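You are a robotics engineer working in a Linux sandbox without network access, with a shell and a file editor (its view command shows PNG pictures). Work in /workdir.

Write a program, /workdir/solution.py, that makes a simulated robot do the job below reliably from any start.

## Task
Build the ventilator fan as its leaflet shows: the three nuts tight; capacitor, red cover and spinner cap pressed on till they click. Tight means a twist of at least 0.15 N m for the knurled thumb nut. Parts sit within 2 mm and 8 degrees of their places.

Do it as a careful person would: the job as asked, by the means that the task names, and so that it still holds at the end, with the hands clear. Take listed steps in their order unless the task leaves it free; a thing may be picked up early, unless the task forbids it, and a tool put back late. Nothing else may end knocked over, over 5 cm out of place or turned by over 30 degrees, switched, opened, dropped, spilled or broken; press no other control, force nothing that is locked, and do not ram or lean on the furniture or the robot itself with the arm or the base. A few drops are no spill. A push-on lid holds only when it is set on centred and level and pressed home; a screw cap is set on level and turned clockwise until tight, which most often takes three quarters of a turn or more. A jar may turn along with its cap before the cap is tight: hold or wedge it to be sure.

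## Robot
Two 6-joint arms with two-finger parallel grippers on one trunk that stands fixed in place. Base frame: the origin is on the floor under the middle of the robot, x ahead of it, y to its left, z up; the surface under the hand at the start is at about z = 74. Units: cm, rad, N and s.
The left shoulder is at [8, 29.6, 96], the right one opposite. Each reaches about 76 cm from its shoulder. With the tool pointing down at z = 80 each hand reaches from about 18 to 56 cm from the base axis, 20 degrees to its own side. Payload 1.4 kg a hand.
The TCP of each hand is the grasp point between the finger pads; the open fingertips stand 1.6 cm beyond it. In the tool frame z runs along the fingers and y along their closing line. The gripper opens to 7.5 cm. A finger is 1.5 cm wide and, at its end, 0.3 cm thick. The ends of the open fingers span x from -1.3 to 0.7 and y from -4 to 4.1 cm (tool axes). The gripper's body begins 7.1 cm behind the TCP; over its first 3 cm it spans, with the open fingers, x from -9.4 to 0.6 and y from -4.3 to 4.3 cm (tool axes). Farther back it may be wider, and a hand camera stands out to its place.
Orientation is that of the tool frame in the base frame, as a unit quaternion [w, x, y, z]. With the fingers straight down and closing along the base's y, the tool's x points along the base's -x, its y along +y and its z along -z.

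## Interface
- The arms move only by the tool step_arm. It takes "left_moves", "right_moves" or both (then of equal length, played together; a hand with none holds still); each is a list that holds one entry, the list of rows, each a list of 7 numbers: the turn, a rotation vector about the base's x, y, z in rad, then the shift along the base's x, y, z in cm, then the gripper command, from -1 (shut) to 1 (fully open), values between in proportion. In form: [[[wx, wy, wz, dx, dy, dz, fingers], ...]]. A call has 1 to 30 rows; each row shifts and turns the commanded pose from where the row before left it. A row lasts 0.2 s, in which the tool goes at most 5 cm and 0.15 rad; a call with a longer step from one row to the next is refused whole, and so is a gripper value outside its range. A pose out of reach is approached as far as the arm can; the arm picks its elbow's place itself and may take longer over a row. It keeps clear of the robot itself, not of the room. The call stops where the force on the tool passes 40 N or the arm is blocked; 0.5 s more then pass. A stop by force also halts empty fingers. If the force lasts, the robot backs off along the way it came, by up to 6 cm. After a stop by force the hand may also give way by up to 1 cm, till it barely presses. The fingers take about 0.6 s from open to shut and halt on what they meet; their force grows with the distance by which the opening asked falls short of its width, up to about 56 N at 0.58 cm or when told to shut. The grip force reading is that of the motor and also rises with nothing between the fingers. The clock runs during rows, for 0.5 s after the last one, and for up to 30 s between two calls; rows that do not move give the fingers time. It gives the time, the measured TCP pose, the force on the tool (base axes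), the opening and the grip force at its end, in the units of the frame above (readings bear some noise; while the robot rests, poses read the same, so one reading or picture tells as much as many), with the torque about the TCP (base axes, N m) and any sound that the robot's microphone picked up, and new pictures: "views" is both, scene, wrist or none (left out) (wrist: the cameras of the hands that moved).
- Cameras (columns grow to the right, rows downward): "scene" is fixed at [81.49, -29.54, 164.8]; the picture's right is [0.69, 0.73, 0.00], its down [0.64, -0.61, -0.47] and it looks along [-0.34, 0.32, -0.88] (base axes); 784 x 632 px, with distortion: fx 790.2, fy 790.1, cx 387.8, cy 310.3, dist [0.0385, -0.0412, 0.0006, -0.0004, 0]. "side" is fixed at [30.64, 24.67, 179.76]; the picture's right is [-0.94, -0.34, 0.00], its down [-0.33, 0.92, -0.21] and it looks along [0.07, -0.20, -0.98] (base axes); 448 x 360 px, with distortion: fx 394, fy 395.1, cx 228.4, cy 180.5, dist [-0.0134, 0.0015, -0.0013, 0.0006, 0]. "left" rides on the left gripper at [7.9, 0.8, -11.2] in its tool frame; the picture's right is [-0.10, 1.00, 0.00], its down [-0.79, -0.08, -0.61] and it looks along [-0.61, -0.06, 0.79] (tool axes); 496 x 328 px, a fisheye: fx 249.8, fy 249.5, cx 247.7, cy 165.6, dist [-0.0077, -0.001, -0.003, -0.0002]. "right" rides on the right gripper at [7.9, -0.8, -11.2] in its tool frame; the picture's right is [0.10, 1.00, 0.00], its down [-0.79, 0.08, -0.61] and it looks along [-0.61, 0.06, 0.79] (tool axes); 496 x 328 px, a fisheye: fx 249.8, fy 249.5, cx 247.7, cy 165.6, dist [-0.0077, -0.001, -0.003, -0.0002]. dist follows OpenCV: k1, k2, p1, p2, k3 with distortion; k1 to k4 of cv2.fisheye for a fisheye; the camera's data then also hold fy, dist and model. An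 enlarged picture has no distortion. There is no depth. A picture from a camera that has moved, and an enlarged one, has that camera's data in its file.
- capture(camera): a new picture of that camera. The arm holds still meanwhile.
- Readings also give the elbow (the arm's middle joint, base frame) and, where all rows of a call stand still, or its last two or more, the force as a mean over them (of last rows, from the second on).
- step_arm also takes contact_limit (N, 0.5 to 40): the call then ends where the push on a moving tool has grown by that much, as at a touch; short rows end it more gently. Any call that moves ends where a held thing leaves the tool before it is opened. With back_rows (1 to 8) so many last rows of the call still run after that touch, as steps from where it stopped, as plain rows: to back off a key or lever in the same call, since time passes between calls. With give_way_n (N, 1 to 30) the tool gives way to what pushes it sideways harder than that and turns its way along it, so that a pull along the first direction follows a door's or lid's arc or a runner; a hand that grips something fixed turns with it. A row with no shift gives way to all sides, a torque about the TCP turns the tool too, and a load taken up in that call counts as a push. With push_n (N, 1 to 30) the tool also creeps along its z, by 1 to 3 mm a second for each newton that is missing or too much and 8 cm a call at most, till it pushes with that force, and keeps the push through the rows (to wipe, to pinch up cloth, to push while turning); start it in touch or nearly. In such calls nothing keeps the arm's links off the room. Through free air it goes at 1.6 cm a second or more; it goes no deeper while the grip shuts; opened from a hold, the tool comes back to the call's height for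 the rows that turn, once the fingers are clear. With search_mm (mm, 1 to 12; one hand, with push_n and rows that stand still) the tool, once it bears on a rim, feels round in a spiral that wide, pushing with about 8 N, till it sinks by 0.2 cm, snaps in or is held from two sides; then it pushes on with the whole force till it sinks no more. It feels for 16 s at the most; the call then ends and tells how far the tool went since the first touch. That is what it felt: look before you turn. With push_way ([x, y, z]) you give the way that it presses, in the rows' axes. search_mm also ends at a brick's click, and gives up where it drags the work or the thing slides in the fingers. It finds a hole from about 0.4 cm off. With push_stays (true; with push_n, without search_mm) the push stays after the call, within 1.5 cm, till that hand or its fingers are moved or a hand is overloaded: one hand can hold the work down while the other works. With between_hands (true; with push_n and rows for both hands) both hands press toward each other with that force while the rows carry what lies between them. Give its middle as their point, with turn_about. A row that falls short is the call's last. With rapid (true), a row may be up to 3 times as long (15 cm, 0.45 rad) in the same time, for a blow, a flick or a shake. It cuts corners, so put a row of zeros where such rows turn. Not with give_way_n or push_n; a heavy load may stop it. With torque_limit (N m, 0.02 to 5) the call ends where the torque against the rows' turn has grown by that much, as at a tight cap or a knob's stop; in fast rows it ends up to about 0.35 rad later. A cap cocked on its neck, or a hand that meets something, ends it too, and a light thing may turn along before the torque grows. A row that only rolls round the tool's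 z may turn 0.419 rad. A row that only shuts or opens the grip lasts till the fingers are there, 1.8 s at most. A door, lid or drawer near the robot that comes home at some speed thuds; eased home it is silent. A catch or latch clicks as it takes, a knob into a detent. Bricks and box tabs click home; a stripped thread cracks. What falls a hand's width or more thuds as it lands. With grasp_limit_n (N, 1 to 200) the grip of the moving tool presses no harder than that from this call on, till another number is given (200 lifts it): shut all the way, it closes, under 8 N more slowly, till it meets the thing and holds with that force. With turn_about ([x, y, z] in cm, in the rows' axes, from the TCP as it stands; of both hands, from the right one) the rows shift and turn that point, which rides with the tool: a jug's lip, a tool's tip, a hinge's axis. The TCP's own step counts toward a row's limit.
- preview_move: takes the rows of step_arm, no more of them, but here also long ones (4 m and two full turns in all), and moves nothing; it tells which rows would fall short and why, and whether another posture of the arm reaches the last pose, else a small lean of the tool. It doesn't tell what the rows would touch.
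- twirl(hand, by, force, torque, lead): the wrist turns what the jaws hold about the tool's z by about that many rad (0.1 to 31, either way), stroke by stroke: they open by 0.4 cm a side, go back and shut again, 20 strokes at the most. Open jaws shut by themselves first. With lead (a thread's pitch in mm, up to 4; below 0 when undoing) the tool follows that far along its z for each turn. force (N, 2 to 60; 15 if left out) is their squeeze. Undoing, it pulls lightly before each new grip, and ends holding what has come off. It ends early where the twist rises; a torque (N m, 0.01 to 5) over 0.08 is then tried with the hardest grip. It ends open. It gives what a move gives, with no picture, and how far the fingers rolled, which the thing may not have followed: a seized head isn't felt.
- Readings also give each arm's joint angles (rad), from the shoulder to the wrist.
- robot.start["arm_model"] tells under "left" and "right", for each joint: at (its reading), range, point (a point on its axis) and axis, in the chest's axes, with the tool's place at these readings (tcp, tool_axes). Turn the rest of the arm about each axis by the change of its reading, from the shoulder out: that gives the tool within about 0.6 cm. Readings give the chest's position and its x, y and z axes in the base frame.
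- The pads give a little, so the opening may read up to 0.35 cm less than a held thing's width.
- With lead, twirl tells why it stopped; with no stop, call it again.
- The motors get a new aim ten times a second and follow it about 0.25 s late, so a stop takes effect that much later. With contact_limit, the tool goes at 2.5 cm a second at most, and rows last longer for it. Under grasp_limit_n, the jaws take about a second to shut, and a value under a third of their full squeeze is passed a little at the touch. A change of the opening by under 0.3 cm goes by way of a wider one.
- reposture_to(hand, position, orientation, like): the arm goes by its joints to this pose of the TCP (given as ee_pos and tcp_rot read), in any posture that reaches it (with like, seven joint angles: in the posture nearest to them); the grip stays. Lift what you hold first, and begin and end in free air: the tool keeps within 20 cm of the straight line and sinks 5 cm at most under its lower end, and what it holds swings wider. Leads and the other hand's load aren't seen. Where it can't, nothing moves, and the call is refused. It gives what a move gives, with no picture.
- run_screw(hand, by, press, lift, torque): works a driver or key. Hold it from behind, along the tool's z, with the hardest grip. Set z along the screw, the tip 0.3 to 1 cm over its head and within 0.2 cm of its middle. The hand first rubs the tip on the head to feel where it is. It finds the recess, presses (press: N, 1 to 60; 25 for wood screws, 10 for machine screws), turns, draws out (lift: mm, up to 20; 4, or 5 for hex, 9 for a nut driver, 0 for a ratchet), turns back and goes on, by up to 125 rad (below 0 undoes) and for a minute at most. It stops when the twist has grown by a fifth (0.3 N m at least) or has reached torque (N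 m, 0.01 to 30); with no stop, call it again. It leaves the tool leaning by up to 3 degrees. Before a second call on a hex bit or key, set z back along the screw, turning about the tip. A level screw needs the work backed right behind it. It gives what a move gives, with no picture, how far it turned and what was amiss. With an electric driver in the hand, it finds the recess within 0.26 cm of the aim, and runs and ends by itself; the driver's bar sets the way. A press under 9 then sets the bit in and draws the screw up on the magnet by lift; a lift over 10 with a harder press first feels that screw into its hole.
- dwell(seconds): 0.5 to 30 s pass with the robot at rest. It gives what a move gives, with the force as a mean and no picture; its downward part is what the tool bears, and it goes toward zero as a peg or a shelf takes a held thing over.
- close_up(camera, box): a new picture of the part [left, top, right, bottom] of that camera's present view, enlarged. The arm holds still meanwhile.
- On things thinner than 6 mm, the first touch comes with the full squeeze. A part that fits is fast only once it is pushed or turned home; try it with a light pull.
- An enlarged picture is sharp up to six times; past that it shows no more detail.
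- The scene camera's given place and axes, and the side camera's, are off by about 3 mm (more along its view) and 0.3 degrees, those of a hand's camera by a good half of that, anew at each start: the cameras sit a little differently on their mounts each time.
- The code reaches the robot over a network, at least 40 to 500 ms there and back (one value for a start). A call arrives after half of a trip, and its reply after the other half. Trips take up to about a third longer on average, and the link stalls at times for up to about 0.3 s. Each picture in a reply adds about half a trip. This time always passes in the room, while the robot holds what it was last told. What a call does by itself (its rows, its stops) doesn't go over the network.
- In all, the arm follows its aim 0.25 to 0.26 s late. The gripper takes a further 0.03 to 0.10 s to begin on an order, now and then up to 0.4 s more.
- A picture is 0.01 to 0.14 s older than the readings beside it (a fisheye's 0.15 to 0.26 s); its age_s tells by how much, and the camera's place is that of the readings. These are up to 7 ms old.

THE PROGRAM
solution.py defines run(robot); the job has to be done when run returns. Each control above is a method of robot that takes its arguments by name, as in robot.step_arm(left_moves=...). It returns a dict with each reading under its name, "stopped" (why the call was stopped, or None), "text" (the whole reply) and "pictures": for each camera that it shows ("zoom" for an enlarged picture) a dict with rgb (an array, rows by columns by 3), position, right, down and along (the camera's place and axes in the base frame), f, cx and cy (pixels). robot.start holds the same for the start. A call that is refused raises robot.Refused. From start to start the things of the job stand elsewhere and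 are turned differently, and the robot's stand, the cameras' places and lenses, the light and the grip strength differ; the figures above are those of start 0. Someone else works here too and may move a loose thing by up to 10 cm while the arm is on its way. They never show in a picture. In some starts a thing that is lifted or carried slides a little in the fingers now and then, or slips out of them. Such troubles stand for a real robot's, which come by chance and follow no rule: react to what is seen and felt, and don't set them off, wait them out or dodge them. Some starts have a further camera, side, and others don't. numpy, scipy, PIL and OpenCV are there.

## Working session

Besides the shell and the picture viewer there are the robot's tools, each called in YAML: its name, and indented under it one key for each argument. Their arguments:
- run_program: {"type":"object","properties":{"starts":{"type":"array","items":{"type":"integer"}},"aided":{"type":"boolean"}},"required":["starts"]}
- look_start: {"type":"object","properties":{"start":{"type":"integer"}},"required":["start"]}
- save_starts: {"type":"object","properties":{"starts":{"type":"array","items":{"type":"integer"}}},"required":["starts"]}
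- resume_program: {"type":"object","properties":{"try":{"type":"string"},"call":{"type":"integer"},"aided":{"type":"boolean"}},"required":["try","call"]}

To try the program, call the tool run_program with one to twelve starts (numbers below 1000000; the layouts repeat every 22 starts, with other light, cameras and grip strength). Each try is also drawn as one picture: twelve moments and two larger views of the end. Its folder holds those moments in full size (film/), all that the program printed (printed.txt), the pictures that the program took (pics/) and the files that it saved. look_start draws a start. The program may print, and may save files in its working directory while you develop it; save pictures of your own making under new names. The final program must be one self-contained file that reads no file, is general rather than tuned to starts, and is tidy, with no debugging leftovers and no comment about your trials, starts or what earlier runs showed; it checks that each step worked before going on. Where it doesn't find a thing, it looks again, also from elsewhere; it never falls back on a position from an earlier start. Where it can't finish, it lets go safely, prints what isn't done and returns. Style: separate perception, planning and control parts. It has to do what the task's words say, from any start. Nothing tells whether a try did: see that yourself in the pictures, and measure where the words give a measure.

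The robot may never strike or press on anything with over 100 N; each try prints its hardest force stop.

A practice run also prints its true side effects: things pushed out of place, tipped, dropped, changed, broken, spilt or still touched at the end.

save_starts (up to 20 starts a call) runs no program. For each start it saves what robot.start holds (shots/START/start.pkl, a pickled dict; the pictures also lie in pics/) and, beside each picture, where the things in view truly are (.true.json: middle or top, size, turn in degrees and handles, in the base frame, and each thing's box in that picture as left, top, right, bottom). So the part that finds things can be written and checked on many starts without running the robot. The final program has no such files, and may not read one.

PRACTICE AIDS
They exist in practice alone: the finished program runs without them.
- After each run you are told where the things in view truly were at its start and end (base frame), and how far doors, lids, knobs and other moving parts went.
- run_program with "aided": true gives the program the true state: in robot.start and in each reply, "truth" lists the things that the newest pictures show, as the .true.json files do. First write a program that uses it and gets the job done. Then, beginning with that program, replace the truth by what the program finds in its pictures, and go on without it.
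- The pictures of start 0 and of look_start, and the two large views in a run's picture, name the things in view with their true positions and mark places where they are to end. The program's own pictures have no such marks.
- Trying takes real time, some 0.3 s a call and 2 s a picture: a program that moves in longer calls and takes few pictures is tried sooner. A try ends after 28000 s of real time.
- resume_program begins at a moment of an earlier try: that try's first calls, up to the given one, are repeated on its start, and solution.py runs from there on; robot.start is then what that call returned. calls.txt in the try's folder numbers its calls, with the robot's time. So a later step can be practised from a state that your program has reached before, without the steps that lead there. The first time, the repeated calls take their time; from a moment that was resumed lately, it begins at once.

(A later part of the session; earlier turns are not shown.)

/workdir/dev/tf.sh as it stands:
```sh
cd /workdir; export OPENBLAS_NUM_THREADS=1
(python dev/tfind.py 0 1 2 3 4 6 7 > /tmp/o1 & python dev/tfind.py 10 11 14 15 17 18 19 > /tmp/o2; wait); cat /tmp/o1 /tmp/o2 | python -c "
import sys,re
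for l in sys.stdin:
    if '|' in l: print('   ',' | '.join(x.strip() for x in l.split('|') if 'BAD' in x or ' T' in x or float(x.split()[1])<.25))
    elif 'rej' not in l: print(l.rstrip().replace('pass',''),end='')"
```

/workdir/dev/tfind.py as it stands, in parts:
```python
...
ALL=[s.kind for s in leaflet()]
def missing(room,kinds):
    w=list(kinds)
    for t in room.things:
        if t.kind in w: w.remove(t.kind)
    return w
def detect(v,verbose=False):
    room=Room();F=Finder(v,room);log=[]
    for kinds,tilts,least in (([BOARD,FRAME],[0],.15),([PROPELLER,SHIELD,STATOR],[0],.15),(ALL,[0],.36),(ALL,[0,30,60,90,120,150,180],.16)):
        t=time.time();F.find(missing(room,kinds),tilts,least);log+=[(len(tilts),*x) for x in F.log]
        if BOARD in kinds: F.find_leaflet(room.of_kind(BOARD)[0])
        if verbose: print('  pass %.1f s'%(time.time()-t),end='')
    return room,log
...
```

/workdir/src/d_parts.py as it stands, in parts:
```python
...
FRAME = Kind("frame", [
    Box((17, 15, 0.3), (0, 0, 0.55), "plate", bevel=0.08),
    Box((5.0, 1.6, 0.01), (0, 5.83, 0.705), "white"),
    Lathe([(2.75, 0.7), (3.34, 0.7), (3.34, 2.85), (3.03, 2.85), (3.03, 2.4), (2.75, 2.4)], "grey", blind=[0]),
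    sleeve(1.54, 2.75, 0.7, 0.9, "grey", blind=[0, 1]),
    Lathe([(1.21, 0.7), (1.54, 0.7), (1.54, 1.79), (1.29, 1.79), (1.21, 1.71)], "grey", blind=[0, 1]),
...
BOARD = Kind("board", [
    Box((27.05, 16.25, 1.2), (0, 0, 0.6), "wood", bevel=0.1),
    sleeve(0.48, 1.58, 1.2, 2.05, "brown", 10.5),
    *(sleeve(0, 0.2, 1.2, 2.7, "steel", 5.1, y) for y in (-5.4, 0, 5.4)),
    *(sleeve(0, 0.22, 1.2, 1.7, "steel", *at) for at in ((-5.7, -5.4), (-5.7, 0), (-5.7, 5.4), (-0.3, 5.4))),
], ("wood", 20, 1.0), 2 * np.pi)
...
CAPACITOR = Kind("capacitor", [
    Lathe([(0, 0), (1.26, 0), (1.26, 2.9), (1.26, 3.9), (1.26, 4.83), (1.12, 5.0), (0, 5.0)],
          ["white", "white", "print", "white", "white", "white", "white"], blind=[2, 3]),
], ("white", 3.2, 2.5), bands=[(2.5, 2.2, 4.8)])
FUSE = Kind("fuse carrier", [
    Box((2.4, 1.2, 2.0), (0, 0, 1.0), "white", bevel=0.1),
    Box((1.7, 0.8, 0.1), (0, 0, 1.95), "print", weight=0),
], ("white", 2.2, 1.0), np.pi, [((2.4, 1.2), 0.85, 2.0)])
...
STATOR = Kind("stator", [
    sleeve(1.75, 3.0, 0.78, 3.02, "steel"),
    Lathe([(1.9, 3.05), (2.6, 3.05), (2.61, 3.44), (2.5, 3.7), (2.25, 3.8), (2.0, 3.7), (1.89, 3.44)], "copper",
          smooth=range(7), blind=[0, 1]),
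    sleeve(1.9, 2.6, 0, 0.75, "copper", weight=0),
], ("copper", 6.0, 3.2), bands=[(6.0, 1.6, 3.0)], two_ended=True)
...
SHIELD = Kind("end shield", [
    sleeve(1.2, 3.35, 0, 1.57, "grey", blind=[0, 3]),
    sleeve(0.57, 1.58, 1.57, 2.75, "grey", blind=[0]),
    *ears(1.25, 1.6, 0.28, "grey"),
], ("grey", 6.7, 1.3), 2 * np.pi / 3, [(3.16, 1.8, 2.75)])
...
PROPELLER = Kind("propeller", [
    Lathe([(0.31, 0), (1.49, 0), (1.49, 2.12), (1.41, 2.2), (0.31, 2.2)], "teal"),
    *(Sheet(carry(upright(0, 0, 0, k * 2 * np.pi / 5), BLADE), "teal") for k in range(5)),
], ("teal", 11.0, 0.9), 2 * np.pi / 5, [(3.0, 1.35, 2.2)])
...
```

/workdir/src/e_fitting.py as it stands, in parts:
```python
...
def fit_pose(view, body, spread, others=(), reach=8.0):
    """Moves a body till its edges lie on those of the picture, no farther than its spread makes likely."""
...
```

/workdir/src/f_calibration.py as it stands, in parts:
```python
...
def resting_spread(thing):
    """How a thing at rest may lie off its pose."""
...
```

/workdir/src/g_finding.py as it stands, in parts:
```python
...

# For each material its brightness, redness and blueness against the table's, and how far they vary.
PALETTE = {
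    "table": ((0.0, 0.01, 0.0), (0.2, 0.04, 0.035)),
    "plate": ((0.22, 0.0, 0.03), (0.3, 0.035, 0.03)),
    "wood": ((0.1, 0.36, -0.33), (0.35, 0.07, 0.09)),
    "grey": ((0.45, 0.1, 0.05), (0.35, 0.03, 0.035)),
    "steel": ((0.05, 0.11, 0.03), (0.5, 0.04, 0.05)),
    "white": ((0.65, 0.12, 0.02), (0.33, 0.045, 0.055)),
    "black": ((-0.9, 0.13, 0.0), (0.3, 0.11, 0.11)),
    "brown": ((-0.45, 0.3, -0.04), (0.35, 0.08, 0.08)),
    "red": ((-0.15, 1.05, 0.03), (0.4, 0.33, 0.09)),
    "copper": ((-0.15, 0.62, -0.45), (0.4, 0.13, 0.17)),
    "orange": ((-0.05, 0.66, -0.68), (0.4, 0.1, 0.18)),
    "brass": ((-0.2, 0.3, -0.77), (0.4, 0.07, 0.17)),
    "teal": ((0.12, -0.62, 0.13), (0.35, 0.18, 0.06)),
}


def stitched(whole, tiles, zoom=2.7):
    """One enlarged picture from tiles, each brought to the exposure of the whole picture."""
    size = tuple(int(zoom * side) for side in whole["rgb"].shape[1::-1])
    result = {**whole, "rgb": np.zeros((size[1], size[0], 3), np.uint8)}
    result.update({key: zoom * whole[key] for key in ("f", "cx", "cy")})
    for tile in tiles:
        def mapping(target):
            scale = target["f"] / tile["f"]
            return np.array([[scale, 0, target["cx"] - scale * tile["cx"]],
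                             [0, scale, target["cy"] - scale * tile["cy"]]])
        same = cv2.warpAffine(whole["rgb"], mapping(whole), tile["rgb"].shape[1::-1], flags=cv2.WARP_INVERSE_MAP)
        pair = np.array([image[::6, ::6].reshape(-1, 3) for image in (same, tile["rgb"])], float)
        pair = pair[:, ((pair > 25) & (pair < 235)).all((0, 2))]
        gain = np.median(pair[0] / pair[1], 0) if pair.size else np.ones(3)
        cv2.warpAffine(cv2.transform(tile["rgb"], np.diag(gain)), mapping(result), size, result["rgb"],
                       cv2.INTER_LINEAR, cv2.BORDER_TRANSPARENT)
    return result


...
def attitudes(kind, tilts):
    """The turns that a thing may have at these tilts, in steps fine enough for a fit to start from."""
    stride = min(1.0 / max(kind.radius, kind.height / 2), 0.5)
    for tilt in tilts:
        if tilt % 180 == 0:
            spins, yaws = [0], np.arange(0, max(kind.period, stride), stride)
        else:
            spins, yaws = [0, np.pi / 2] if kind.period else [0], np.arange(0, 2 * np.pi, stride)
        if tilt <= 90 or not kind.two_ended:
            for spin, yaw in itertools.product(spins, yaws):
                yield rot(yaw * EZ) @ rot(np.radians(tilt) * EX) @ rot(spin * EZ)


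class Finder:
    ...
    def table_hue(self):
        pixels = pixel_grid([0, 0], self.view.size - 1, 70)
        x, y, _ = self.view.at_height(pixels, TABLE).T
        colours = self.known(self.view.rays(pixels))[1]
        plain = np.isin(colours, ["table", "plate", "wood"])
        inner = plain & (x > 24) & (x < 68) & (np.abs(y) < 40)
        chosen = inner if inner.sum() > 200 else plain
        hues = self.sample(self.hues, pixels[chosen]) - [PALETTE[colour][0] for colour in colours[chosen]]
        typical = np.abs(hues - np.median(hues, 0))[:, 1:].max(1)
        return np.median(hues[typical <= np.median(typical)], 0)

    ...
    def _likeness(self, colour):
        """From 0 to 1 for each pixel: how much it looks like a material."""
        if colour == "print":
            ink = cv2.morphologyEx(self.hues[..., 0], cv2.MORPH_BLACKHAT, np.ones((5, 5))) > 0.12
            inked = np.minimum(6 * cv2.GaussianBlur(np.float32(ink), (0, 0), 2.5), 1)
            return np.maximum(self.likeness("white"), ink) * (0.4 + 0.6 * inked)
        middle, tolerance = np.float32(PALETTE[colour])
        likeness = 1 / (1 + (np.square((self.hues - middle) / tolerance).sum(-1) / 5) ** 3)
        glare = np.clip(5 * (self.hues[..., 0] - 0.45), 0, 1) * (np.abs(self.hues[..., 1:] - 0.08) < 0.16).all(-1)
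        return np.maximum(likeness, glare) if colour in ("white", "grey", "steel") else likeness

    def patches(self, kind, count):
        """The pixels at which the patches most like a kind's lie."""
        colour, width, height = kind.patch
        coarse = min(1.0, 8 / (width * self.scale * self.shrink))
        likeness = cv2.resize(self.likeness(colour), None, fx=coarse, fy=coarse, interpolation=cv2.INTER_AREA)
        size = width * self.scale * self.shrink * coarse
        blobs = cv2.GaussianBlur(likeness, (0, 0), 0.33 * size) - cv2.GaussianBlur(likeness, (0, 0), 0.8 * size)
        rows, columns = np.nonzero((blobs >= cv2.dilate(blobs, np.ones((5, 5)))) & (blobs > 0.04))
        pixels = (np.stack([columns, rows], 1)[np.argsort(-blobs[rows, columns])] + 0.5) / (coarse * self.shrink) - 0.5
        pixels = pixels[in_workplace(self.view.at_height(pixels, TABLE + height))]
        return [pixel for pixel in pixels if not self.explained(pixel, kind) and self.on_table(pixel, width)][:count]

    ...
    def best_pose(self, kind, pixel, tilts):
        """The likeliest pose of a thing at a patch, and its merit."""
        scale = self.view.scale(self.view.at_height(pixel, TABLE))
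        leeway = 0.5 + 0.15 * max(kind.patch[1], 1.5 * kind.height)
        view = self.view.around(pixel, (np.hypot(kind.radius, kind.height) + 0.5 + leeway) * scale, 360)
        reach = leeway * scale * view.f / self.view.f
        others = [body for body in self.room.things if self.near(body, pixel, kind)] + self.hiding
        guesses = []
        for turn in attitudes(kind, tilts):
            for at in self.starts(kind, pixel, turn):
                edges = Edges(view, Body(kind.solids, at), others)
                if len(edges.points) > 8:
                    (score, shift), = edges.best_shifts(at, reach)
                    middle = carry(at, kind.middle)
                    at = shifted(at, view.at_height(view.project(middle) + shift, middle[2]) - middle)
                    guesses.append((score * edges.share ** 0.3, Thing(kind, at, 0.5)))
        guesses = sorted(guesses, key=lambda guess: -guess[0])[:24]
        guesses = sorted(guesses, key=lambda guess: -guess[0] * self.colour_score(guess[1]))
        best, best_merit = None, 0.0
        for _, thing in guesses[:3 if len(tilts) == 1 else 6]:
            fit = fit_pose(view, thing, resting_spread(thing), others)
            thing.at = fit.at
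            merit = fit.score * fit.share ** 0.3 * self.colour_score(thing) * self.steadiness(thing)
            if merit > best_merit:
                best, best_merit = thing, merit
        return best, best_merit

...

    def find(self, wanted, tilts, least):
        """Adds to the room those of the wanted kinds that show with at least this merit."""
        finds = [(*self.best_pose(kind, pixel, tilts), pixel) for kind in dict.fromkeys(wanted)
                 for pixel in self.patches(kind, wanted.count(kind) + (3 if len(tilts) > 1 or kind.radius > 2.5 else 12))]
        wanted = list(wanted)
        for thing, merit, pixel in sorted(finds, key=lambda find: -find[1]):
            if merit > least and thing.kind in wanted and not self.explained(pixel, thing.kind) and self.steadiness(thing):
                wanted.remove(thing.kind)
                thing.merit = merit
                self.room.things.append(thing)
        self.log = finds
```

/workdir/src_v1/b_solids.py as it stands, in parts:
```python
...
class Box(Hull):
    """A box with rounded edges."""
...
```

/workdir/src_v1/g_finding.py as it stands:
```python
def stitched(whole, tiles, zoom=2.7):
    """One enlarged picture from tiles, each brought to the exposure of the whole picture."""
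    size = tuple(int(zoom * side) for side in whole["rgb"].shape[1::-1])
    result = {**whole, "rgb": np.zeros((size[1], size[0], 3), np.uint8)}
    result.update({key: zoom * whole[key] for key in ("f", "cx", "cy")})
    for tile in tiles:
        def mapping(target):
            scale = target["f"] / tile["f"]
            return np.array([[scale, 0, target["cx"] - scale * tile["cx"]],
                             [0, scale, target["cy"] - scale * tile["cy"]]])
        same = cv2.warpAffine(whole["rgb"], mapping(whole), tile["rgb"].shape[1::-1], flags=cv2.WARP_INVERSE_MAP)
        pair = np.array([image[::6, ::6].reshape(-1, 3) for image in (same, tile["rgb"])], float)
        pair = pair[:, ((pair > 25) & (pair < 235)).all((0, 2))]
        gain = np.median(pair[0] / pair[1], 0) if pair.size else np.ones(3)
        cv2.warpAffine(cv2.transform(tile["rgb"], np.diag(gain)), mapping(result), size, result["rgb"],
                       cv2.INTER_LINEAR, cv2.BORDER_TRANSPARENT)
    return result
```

View /workdir/v/crops.jpg

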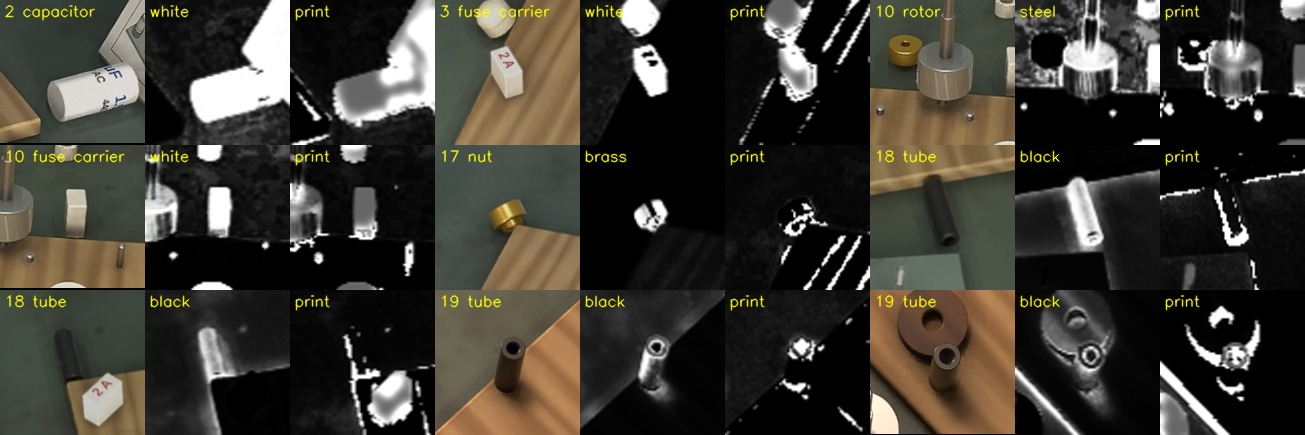

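```bash
cd /workdir; export OPENBLAS_NUM_THREADS=1; python - <<'E'
p='src/g_finding.py';s=open(p).read()
a=s.index('# For each material');b=s.index('def stitched')
s=s[:a]+'''# For each material its brightness, redness and blueness against the table's, and how far they vary.
# Some have a second look: in glare, or where they mirror the board.
GLARE = (0.9, 0.06, 0.06), (0.2, 0.09, 0.09)
PALETTE = {
    "table": [((0.0, 0.005, 0.0), (0.2, 0.03, 0.03))],
    "plate": [((0.22, 0.0, 0.03), (0.3, 0.035, 0.03))],
    "wood": [((0.1, 0.36, -0.33), (0.35, 0.07, 0.09))],
    "grey": [((0.45, 0.1, 0.05), (0.35, 0.03, 0.035)), GLARE],
    "steel": [((0.05, 0.11, 0.03), (0.5, 0.04, 0.05)), ((0.1, 0.2, -0.05), (0.3, 0.04, 0.05)), GLARE],
    "white": [((0.65, 0.12, 0.02), (0.33, 0.045, 0.055)), GLARE],
    "black": [((-0.9, 0.1, 0.03), (0.3, 0.08, 0.08)), ((-0.65, 0.3, -0.13), (0.22, 0.07, 0.08))],
    "brown": [((-0.45, 0.3, -0.04), (0.35, 0.08, 0.08))],
    "red": [((-0.15, 1.05, 0.03), (0.4, 0.33, 0.09))],
    "copper": [((-0.15, 0.62, -0.45), (0.4, 0.13, 0.17))],
    "orange": [((-0.05, 0.66, -0.68), (0.4, 0.1, 0.18))],
    "brass": [((-0.2, 0.3, -0.77), (0.4, 0.07, 0.17))],
    "teal": [((0.12, -0.62, 0.13), (0.35, 0.18, 0.06))],
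}


'''+s[b:]
a=s.index('        if colour == "print"');b=s.index('    def patches')
s=s[:a]+'''        if colour in ("print", "blank"):
            white = cv2.morphologyEx(self.likeness("white"), cv2.MORPH_CLOSE, np.ones((5, 5)))
            ink = cv2.morphologyEx(self.hues[..., 0], cv2.MORPH_BLACKHAT, np.ones((5, 5))) > 0.12
            inked = np.minimum(6 * cv2.GaussianBlur(cv2.erode(white, np.ones((3, 3))) * ink, (0, 0), 2.0), 1)
            return white * (0.3 + 0.7 * (inked if colour == "print" else 1 - inked))
        misses = np.min([np.square((self.hues - middle) / tolerance).sum(-1)
                         for middle, tolerance in np.float32(PALETTE[colour])], 0)
        likeness = 1 / (1 + (misses / 5) ** 3)
        return likeness if colour in ("table", "plate") else likeness * (1 - self.likeness("table"))

'''+s[b:]
s=s.replace("[PALETTE[colour][0] for colour","[PALETTE[colour][0][0] for colour")
s=s.replace("stride = min(1.0 / max(kind.radius, kind.height / 2), 0.5)","stride = np.clip(0.6 / max(kind.radius, kind.height / 2), 0.1, 0.5)")
s=s.replace('''            fit = fit_pose(view, thing, resting_spread(thing), others)
            thing.at = fit.at
''','''            for radius in (8, 3):
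                fit = fit_pose(view, thing, resting_spread(thing), others, radius)
                thing.at = fit.at
''')
s=s.replace('''    def find(self, wanted, tilts, least):''','''    def find(self, wanted, tilts, least, spare):''').replace("(3 if len(tilts) > 1 or kind.radius > 2.5 else 12)","spare")
open(p,'w').write(s)
p='src/d_parts.py';s=open(p).read()
s=s.replace('''(1.26, 2.9), (1.26, 3.9), (1.26, 4.83), (1.12, 5.0), (0, 5.0)],
          ["white", "white", "print", "white", "white", "white", "white"]''','''(1.26, 2.1), (1.26, 3.9), (1.26, 4.83), (1.12, 5.0), (0, 5.0)],
          ["white", "blank", "print", "white", "white", "white", "white"]''')
s=s.replace('Box((2.4, 1.2, 2.0), (0, 0, 1.0), "white"','Box((2.4, 1.2, 2.0), (0, 0, 1.0), "blank"')
open(p,'w').write(s)
p='dev/tfind.py';s=open(p).read()
a=s.index('    for kinds,tilts,least');b=s.index('        if BOARD in')
s=s[:a]+'''    for kinds,tilts,least,spare in (([BOARD,FRAME],[0],.15,2),([PROPELLER,SHIELD,STATOR],[0],.15,2),([k for k in ALL if k is not FUSE],[0],.33,10),(ALL,[0,90,180],.18,5),(ALL,[30,60,120,150],.16,1)):
        t=time.time();F.find(missing(room,kinds),tilts,least,spare);log+=[(len(tilts),*x) for x in F.log]
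'''+s[b:]
open(p,'w').write(s)
E
bash dev/tf.sh
```

```text
0    2.7 s   0.8 s   1.9 s   2.7 s   0.0 s missing []    stato 0.23
1    2.7 s   0.8 s   1.8 s   3.4 s   0.3 s missing ['bearing']    rotor 0.23
2    2.7 s   0.9 s   2.0 s   3.5 s   0.5 s missing ['capacitor']    
3    2.7 s   0.8 s   1.8 s   4.0 s   0.0 s missing []    stato 0.24 | capac 0.42 T90 | tube 0.33 T89 | rotor 0.23 T89
4    2.7 s   0.8 s   1.7 s   0.8 s   0.0 s missing []    stato 0.23
6    2.8 s   0.9 s   2.3 s   3.7 s   0.0 s missing []    
7    2.8 s   0.8 s   2.0 s   2.7 s   0.0 s missing []    
10    2.6 s   0.9 s   2.1 s   1.9 s   0.0 s missing []    board 0.24 | colla 0.41 !!BAD [-0.28  1.75 -1.15] true [39.4, 13.5, 75.6] T0 | nut 0.40 !!BAD [-0.26  2.24 -1.2 ] true [40.3, 28.5, 75.9] T0 | carri 0.40 T89
11    2.8 s   0.8 s   1.8 s   2.5 s   0.0 s missing []    carri 0.49 T89 | rotor 0.23
14    2.6 s   0.7 s   2.0 s   3.3 s   0.3 s missing ['bearing']    
15    2.7 s   0.8 s   2.1 s   3.0 s   0.3 s missing ['spinner cap']    tube 0.43 !!BAD [ 1.06  2.6  -1.2 ] true [61.2, 23.5, 77.2] T0 | carri 0.34 T89
17    2.7 s   0.8 s   2.1 s   4.6 s   0.4 s missing ['nut']    beari 0.24 T90 !!BAD [12.97 10.64  0.1 ] true [46.8, 24.3, 75.1] T47 | rotor 0.24
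18    2.6 s   0.8 s   1.8 s   4.1 s   0.4 s missing ['tube']    board 0.23 | tube 0.29 T90
19    2.6 s   0.9 s   1.9 s   2.9 s   0.0 s missing []    space 0.40 !!BAD [-0.67 -0.14 -1.2 ] true [39.4, 8.6, 75.7] T0 | carri 0.25 T90 | capac 0.21
```

```bash
cd /workdir; ls; wc -l src/* dev/*.py; cat build.sh
```

```text
__pycache__
build.sh
dev
pics
runs
shots
solution.py
src
src_v1
start0
v
   106 src/a_geometry.py
   201 src/b_solids.py
    86 src/c_robot.py
   173 src/d_parts.py
   186 src/e_fitting.py
   129 src/f_calibration.py
   231 src/g_finding.py
   258 src/h_planning.py
   151 src/i_arm.py
   298 src/j_job.py
    53 dev/bundle.py
     8 dev/calls.py
    17 dev/data.py
    56 dev/exp.py
    96 dev/exp2.py
    35 dev/kin.py
    28 dev/lib.py
    59 dev/meas.py
    27 dev/tfind.py
    70 dev/trace.py
    43 dev/util.py
  2311 total
#!/bin/bash
# usage: build.sh [extra dev files...]
cd /workdir; cat src/*.py "$@" | python -c "import sys;print(sys.stdin.read().rstrip())" > solution.py; python -m py_compile solution.py && wc -l solution.py
```

```bash
cd /workdir; cat src/a_geometry.py src/b_solids.py src/c_robot.py
```

```text
"""Builds the ventilator fan that the leaflet shows.

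Units are cm, rad, N and s. A pose is a 4 x 4 matrix. The file has four parts: models of the
robot and the things, perception, planning, and control.
"""
import functools
import itertools

import cv2
import numpy as np
from scipy.spatial import ConvexHull
from scipy.spatial.transform import Rotation

cv2.setNumThreads(1)

# ======================================================================================
# Geometry
# ======================================================================================

TABLE = 74.0
EX, EY, EZ = np.eye(3)


def rot(vector):
    return cv2.Rodrigues(np.asarray(vector, float))[0]


def rotvec(matrix):
    skew = 0.5 * np.array([matrix[2, 1] - matrix[1, 2], matrix[0, 2] - matrix[2, 0], matrix[1, 0] - matrix[0, 1]])
    cosine = (np.trace(matrix[:3, :3]) - 1) / 2
    if cosine < -0.9:
        return Rotation.from_matrix(matrix[:3, :3]).as_rotvec()
    return unit(skew) * np.arctan2(norm(skew), cosine)


def pose(turn=None, place=(0, 0, 0)):
    result = np.eye(4)
    if turn is not None:
        result[:3, :3] = turn
    result[:3, 3] = place
    return result


def upright(x, y, z, yaw=0.0):
    return pose(rot([0, 0, yaw]), (x, y, z))


def inverse(at):
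    return pose(at[:3, :3].T, -at[:3, :3].T @ at[:3, 3])


def carry(at, points):
    return np.asarray(points, float) @ at[:3, :3].T + at[:3, 3]


def shifted(at, shift):
    return pose(at[:3, :3], at[:3, 3] + shift)


def turned(at, vector, about):
    turn = rot(vector)
    return pose(turn @ at[:3, :3], about + turn @ (at[:3, 3] - about))


def nudged(at, offset):
    """A pose after a shift and a turn about its own origin, six numbers in the outer axes."""
    return pose(rot(offset[3:]) @ at[:3, :3], at[:3, 3] + offset[:3])


def offset_between(start, end):
    return np.concatenate([end[:3, 3] - start[:3, 3], rotvec(end[:3, :3] @ start[:3, :3].T)])


def spread_of(shifts, turns, axes=np.eye(3), pivot=np.zeros(3)):
    """The covariance of a pose that may shift along the axes and turn about a point beside its origin."""
    slopes = np.block([[axes, np.cross(pivot, axes.T).T], [np.zeros((3, 3)), axes]])
    return slopes * np.square(np.concatenate([np.broadcast_to(v, 3) for v in (shifts, turns)])) @ slopes.T


def norm(vector):
    return np.sqrt(np.square(vector).sum(-1))


def unit(vector):
    vector = np.asarray(vector, float)
    return vector / np.maximum(norm(vector), 1e-12)[..., None]


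def wrap(angle, period=2 * np.pi):
    return (angle + period / 2) % period - period / 2


def yaw_of(at):
    return np.arctan2(at[1, 0] - at[0, 1], at[0, 0] + at[1, 1])


def swing(start, end):
    """The least turn that takes one unit vector to another, as a rotation vector."""
    axis = np.cross(start, end)
    return unit(axis) * np.arctan2(norm(axis), start @ end)


def angle_between(first, second):
    return np.arctan2(norm(np.cross(first, second)), first @ second)


# ======================================================================================
# Solids: they give the edges that a camera sees, ray hits and distances
# ======================================================================================

def strung(corners, spacing):
    """Points along the line through some corners."""
    return np.vstack([np.linspace(a, b, 1 + int(norm(b - a) / spacing), endpoint=False)
                      for a, b in itertools.pairwise(corners)])


class Lathe:
    """A solid of revolution about a vertical axis. The profile (r, z) runs anticlockwise."""

    def __init__(self, profile, colour, x=0.0, y=0.0, smooth=(), blind=(), weight=1.0):
        self.profile = np.array(profile, float)
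        self.colours = [colour] * len(profile) if isinstance(colour, str) else list(colour)
        self.origin = np.array([x, y, 0.0])
        self.smooth, self.blind, self.weight = set(smooth), set(blind), weight
        self.steps = np.roll(self.profile, -1, 0) - self.profile
        self.normals = unit(self.steps[:, ::-1] * [1, -1])
        (self.bore, self.low), (self.radius, self.high) = self.profile.min(0), self.profile.max(0)
        self.middle = self.origin + EZ * (self.low + self.high) / 2
        self.reach = np.hypot(self.radius, (self.high - self.low) / 2)

    def edges(self, eye, spacing):
        eye = eye - self.origin
        for k, (r, z) in enumerate(self.profile):
            if r < 0.05 or k in self.blind:
                continue
            angles = np.linspace(0, 2 * np.pi, max(10, int(2 * np.pi * r / spacing)), endpoint=False)
            out = np.stack([np.cos(angles), np.sin(angles), 0 * angles], 1)
            points = out * r + EZ * z
            sight = eye - points
            before, after = (((out * n[0] + EZ * n[1]) * sight).sum(1) > 0
                             for n in (self.normals[k - 1], self.normals[k]))
            weights = np.where(before != after, 1.0, 0.0 if k in self.smooth else 0.5 * before)
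            yield points + self.origin, np.cross(EZ, out), weights * self.weight
        across, bearing = np.hypot(*eye[:2]), np.arctan2(eye[1], eye[0])
        for (r, z), step, normal in zip(self.profile, self.steps, self.normals):
            if normal[0] < 0.3:
                continue
            cosine = (normal[0] * r + normal[1] * (z - eye[2])) / (normal[0] * max(across, 1e-6))
            count = int(norm(step) / spacing + 0.5)
            if abs(cosine) >= 1 or not count:
                continue
            along = (np.arange(count)[:, None] + 0.5) / count
            for angle in (bearing + np.arccos(cosine), bearing - np.arccos(cosine)):
                out = np.array([np.cos(angle), np.sin(angle), 0])
                way = out * step[0] + EZ * step[1]
                yield (self.origin + out * r + EZ * z + along * way, np.tile(unit(way), (count, 1)),
                       np.full(count, self.weight))

    def cast(self, eye, rays):
        """Distance along each unit ray to its first hit, and the index of the face hit."""
        eye = eye - self.origin
        (r, z), (dr, dz) = self.profile.T, self.steps.T
        flat = np.abs(dz) < 1e-6
        slope = dr / np.where(flat, 1, dz)
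        base, rise = r + slope * (eye[2] - z), rays[:, 2:]
        square, mixed = (rays[:, :2] ** 2).sum(1)[:, None], (rays[:, :2] @ eye[:2])[:, None]
        a, b, c = square - (slope * rise) ** 2, mixed - base * slope * rise, eye[:2] @ eye[:2] - base ** 2
        with np.errstate(all="ignore"):
            root = np.sqrt(b * b - a * c)
            best = np.full(a.shape, np.inf)
            for t in ((-b - root) / a, (-b + root) / a):
                part = (eye[2] + t * rise - z) / dz
                best = np.where(~flat & (t > 0) & (part >= 0) & (part <= 1) & (t < best), t, best)
            t = (z - eye[2]) / rise
            part = (np.sqrt(square * t * t + 2 * mixed * t + eye[:2] @ eye[:2]) - r) / dr
            best = np.where(flat & (t > 0) & (part >= 0) & (part <= 1), t, best)
        return best.min(1), best.argmin(1)

    def distance(self, points):
        points = points - self.origin
        r = np.hypot(points[..., 0], points[..., 1])
        across = np.maximum(r - self.radius, self.bore - r) if self.bore > 1.0 else r - self.radius
        along = np.maximum(self.low - points[..., 2], points[..., 2] - self.high)
        return np.where((across > 0) & (along > 0), np.hypot(across, along), np.maximum(across, along))

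    def outline(self):
        angles = np.linspace(0, 2 * np.pi, 16, endpoint=False)
        ring = np.stack([np.cos(angles), np.sin(angles), 0 * angles], 1)
        return np.vstack([self.origin + ring * r + EZ * z for r, z in self.profile])

    def cloud(self):
        """Points on the surface, close enough together to tell when a finger meets it."""
        rings = []
        for r, _, z in strung(np.insert(np.vstack([self.profile, self.profile[:1]]), 1, 0, axis=1), 0.5):
            angles = np.linspace(0, 2 * np.pi, max(6, int(2 * np.pi * r / 0.4)), endpoint=False)
            rings.append(self.origin + np.stack([r * np.cos(angles), r * np.sin(angles), z + 0 * angles], 1))
        return np.vstack(rings)


class Hull:
    """A convex solid given by its corners. It hides and blocks, but shows no edges."""

    def __init__(self, corners, colour="dark"):
        self.corners = np.array(corners, float)
        self.planes = np.unique(ConvexHull(self.corners).equations.round(6), axis=0)
        self.colours = [colour] * len(self.planes)
        self.middle = (self.corners.min(0) + self.corners.max(0)) / 2
        self.reach = norm(self.corners - self.middle).max()

    def edges(self, eye, spacing):
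        return []

    def cast(self, eye, rays):
        rate = rays @ self.planes[:, :3].T
        with np.errstate(all="ignore"):
            t = -(self.planes[:, :3] @ eye + self.planes[:, 3]) / np.where(rate == 0, 1e-12, rate)
        entries = np.where(rate < 0, t, -np.inf)
        entry, leave = entries.max(1), np.where(rate >= 0, t, np.inf).min(1)
        return np.where((entry < leave) & (entry > 0), entry, np.inf), entries.argmax(1)

    def distance(self, points):
        return (points @ self.planes[:, :3].T + self.planes[:, 3]).max(-1)

    def outline(self):
        return self.corners


class Box(Hull):
    """A box with rounded edges."""

    def __init__(self, size, middle, colour="dark", yaw=0.0, bevel=0.0, weight=1.0):
        self.half, self.at = np.array(size) / 2.0, upright(*middle, yaw)
        self.bevel, self.weight = bevel, weight
        signs = np.array(list(itertools.product((-1, 1), repeat=3)))
        super().__init__(carry(self.at, signs * (self.half - 0.6 * bevel)), colour)

    def edges(self, eye, spacing):
        eye, core, axes = carry(inverse(self.at), eye), self.half - self.bevel, np.eye(3)
        for k, first, second in itertools.product(range(3), (-1, 1), (-1, 1)):
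            faces = axes[(k + 1) % 3] * first, axes[(k + 2) % 3] * second
            corner = (faces[0] + faces[1]) * core
            seen = [face @ (eye - corner) > self.bevel for face in faces]
            count = int(2 * core[k] / spacing + 0.5)
            if not any(seen) or not count or not self.weight:
                continue
            out = unit(faces[0] + faces[1])
            if not all(seen):
                side = unit(np.cross(axes[k], eye - corner))
                out = side * np.sign(side @ out)
            along = (2 * np.arange(count)[:, None] + 1) / count - 1
            points = corner + out * self.bevel + along * core[k] * axes[k]
            yield (carry(self.at, points), np.tile(self.at[:3, k], (count, 1)),
                   np.full(count, self.weight * (0.4 if all(seen) else 1.0)))

    def distance(self, points):
        over = np.abs((points - self.at[:3, 3]) @ self.at[:3, :3]) - self.half
        return norm(np.maximum(over, 0)) + np.minimum(over.max(-1), 0)

    def cloud(self):
        return strung(self.corners[[0, 1, 3, 2, 0, 4, 5, 1, 5, 7, 3, 7, 6, 2, 6, 4]], 0.4)


class Sheet(Hull):
    """A thin sheet given by its outline."""

    def __init__(self, loop, colour):
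        self.loop = np.array(loop, float)
        super().__init__(np.vstack([self.loop - 0.03 * EZ, self.loop + 0.03 * EZ]), colour)

    def edges(self, eye, spacing):
        for start, end in zip(self.loop, self.loop[1:]):
            count = max(1, int(norm(end - start) / spacing + 0.5))
            along = (np.arange(count)[:, None] + 0.5) / count
            yield start + along * (end - start), np.tile(unit(end - start), (count, 1)), np.full(count, 0.5)

    def cloud(self):
        return strung(self.loop, 0.4)


class Body:
    """Solids at a pose."""

    def __init__(self, solids, at=None):
        self.solids, self.at = solids, np.eye(4) if at is None else at

    def cast(self, eye, rays):
        """Distance along each unit ray to its first hit, and the colour there."""
        eye, rays = carry(inverse(self.at), eye), rays @ self.at[:3, :3]
        nearest, colours = np.full(len(rays), np.inf), np.full(len(rays), "", object)
        for solid in self.solids:
            away = solid.middle - eye
            near = np.flatnonzero(away @ away - (rays @ away) ** 2 < solid.reach ** 2)
            if len(near):
                t, face = solid.cast(eye, rays[near])
                first = t < nearest[near]
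                nearest[near[first]] = t[first]
                colours[near[first]] = np.array(solid.colours, object)[face[first]]
        return nearest, colours

    def distance(self, points):
        points = (points - self.at[:3, 3]) @ self.at[:3, :3]
        return np.min([solid.distance(points) for solid in self.solids], 0)

    def outline(self):
        return carry(self.at, np.vstack([solid.outline() for solid in self.solids]))


# ======================================================================================
# Models: the arms and their grippers
# ======================================================================================

SIDES = {"left": 1.0, "right": -1.0}
LOWEST = np.array([-2.583, -1.535, 0.3, -1.535, 0.035, -2.059])
HIGHEST = np.array([3.019, 2.059, 3.054, 1.535, 3.106, 2.059])
UPPER_ARM, FOREARM, WRIST, HAND = 26.4, np.array([24.5, 0, 6.0]), 7.4, np.array([4.4, 0, 16.63])
DOWN = np.diag([-1.0, 1, -1])
FINGERTIP, WIDEST = 1.6, 7.5


def tool_turn(heading, tilt=0.0):
    """Fingers that close level and lean from straight down toward a heading."""
    return rot([0, 0, heading]) @ rot([0, -tilt, 0]) @ DOWN


class Linkage:
    """The six joints of one arm."""

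    def __init__(self, side, chest):
        self.sign = SIDES[side]
        self.base = np.array(chest) + [6, 30 * self.sign, 0]

    def chain(self, q):
        """The tool's pose, and a point on each joint's axis."""
        swivel = rot([0, 0, -self.sign * q[0]])
        shoulder = self.base + 2 * swivel[:, 0]
        elbow = shoulder + swivel @ [UPPER_ARM * np.sin(q[1]), 0, UPPER_ARM * np.cos(q[1])]
        wrist = elbow + swivel @ rot([0, q[1] + q[2] - np.pi / 2, 0]) @ FOREARM
        turn = swivel @ rot([0, q[1] + q[2] + q[3] - np.pi, 0])
        knuckle = wrist - WRIST * turn[:, 2]
        turn = turn @ rot([self.sign * (q[4] - np.pi / 2), 0, 0]) @ rot([0, 0, self.sign * q[5]]) @ DOWN
        return pose(turn, knuckle + turn @ HAND), np.array([self.base, shoulder, elbow, wrist, knuckle])

    def tool(self, q):
        return self.chain(q)[0]

    def joints(self, tool):
        """The joint angles for a pose of the tool, whatever their limits; None if it is too far."""
        x, y, z = tool[:3, 3] - tool[:3, :3] @ HAND - self.base
        swivel = np.arctan2(y, x)
        turn = rot([0, 0, -swivel]) @ tool[:3, :3] @ DOWN
        pitch, roll = np.arctan2(turn[0, 2], turn[2, 2]), np.arctan2(turn[1, 0], turn[1, 1])
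        lean = -np.arcsin(np.clip(turn[1, 2], -1, 1))
        out, up, lower = np.hypot(x, y) - 2 + WRIST * np.sin(pitch), z + WRIST * np.cos(pitch), norm(FOREARM)
        cosine = (out ** 2 + up ** 2 - UPPER_ARM ** 2 - lower ** 2) / (2 * UPPER_ARM * lower)
        if abs(cosine) > 1:
            return None
        bend = np.arccos(cosine)
        shoulder = np.arctan2(out, up) - np.arctan2(lower * np.sin(bend), UPPER_ARM + lower * cosine)
        elbow = bend + np.arctan2(FOREARM[2], FOREARM[0])
        return np.array([-self.sign * swivel, shoulder, elbow, pitch - shoulder - elbow + np.pi,
                         np.pi / 2 + self.sign * lean, self.sign * roll])

    def loads(self, q):
        """Roughly the torques of the arm's own weight on its three level joints, in N m."""
        tool, points = self.chain(q)
        out = unit(points[1] - points[0])
        masses = np.array([points[2], points[3], (points[4] + tool[:3, 3]) / 2]) @ out
        return np.array([0.1 * (masses[k:] - points[k + 1] @ out).sum() for k in range(3)])


def limit_margin(q):
    return min((q - LOWEST).min(), (HIGHEST - q).min())


FINGER_SECTIONS = [(FINGERTIP, -0.55, 0.22), (-1.1, -3.2, 0.65), (-3.9, -6.0, 2.1), (-5.0, -9.4, 2.8),
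                   (-6.6, -9.4, 2.8)]
PALM = [Box((10.2, 9.2, 2.4), (-4.5, 0, -7.8), weight=0), Box((7, 6, 14), (-5, 0, -16), weight=0)]
CAMERA_MOUNT = [Box((10, 2, 1.2), (3.5, 0, -12.2), weight=0),
                Hull([(x, y, z) for x, z in ((8.9, -10.4), (6.9, -12), (10.4, -12.4), (8.4, -13.9)) for y in (-2, 2)])]


@functools.cache
def finger_solids(tenths):
    """Both fingers at an opening in mm; each section gives z, the least x and the thickness."""
    return [Hull([(x, side * (tenths / 20 + y), z) for z, least, thickness in pair
                  for x in (least, 0.6) for y in (0, thickness)])
            for pair in itertools.pairwise(FINGER_SECTIONS) for side in (-1, 1)]


def gripper_body(tool, opening):
    return Body(finger_solids(round(10 * opening)) + PALM, tool)
```

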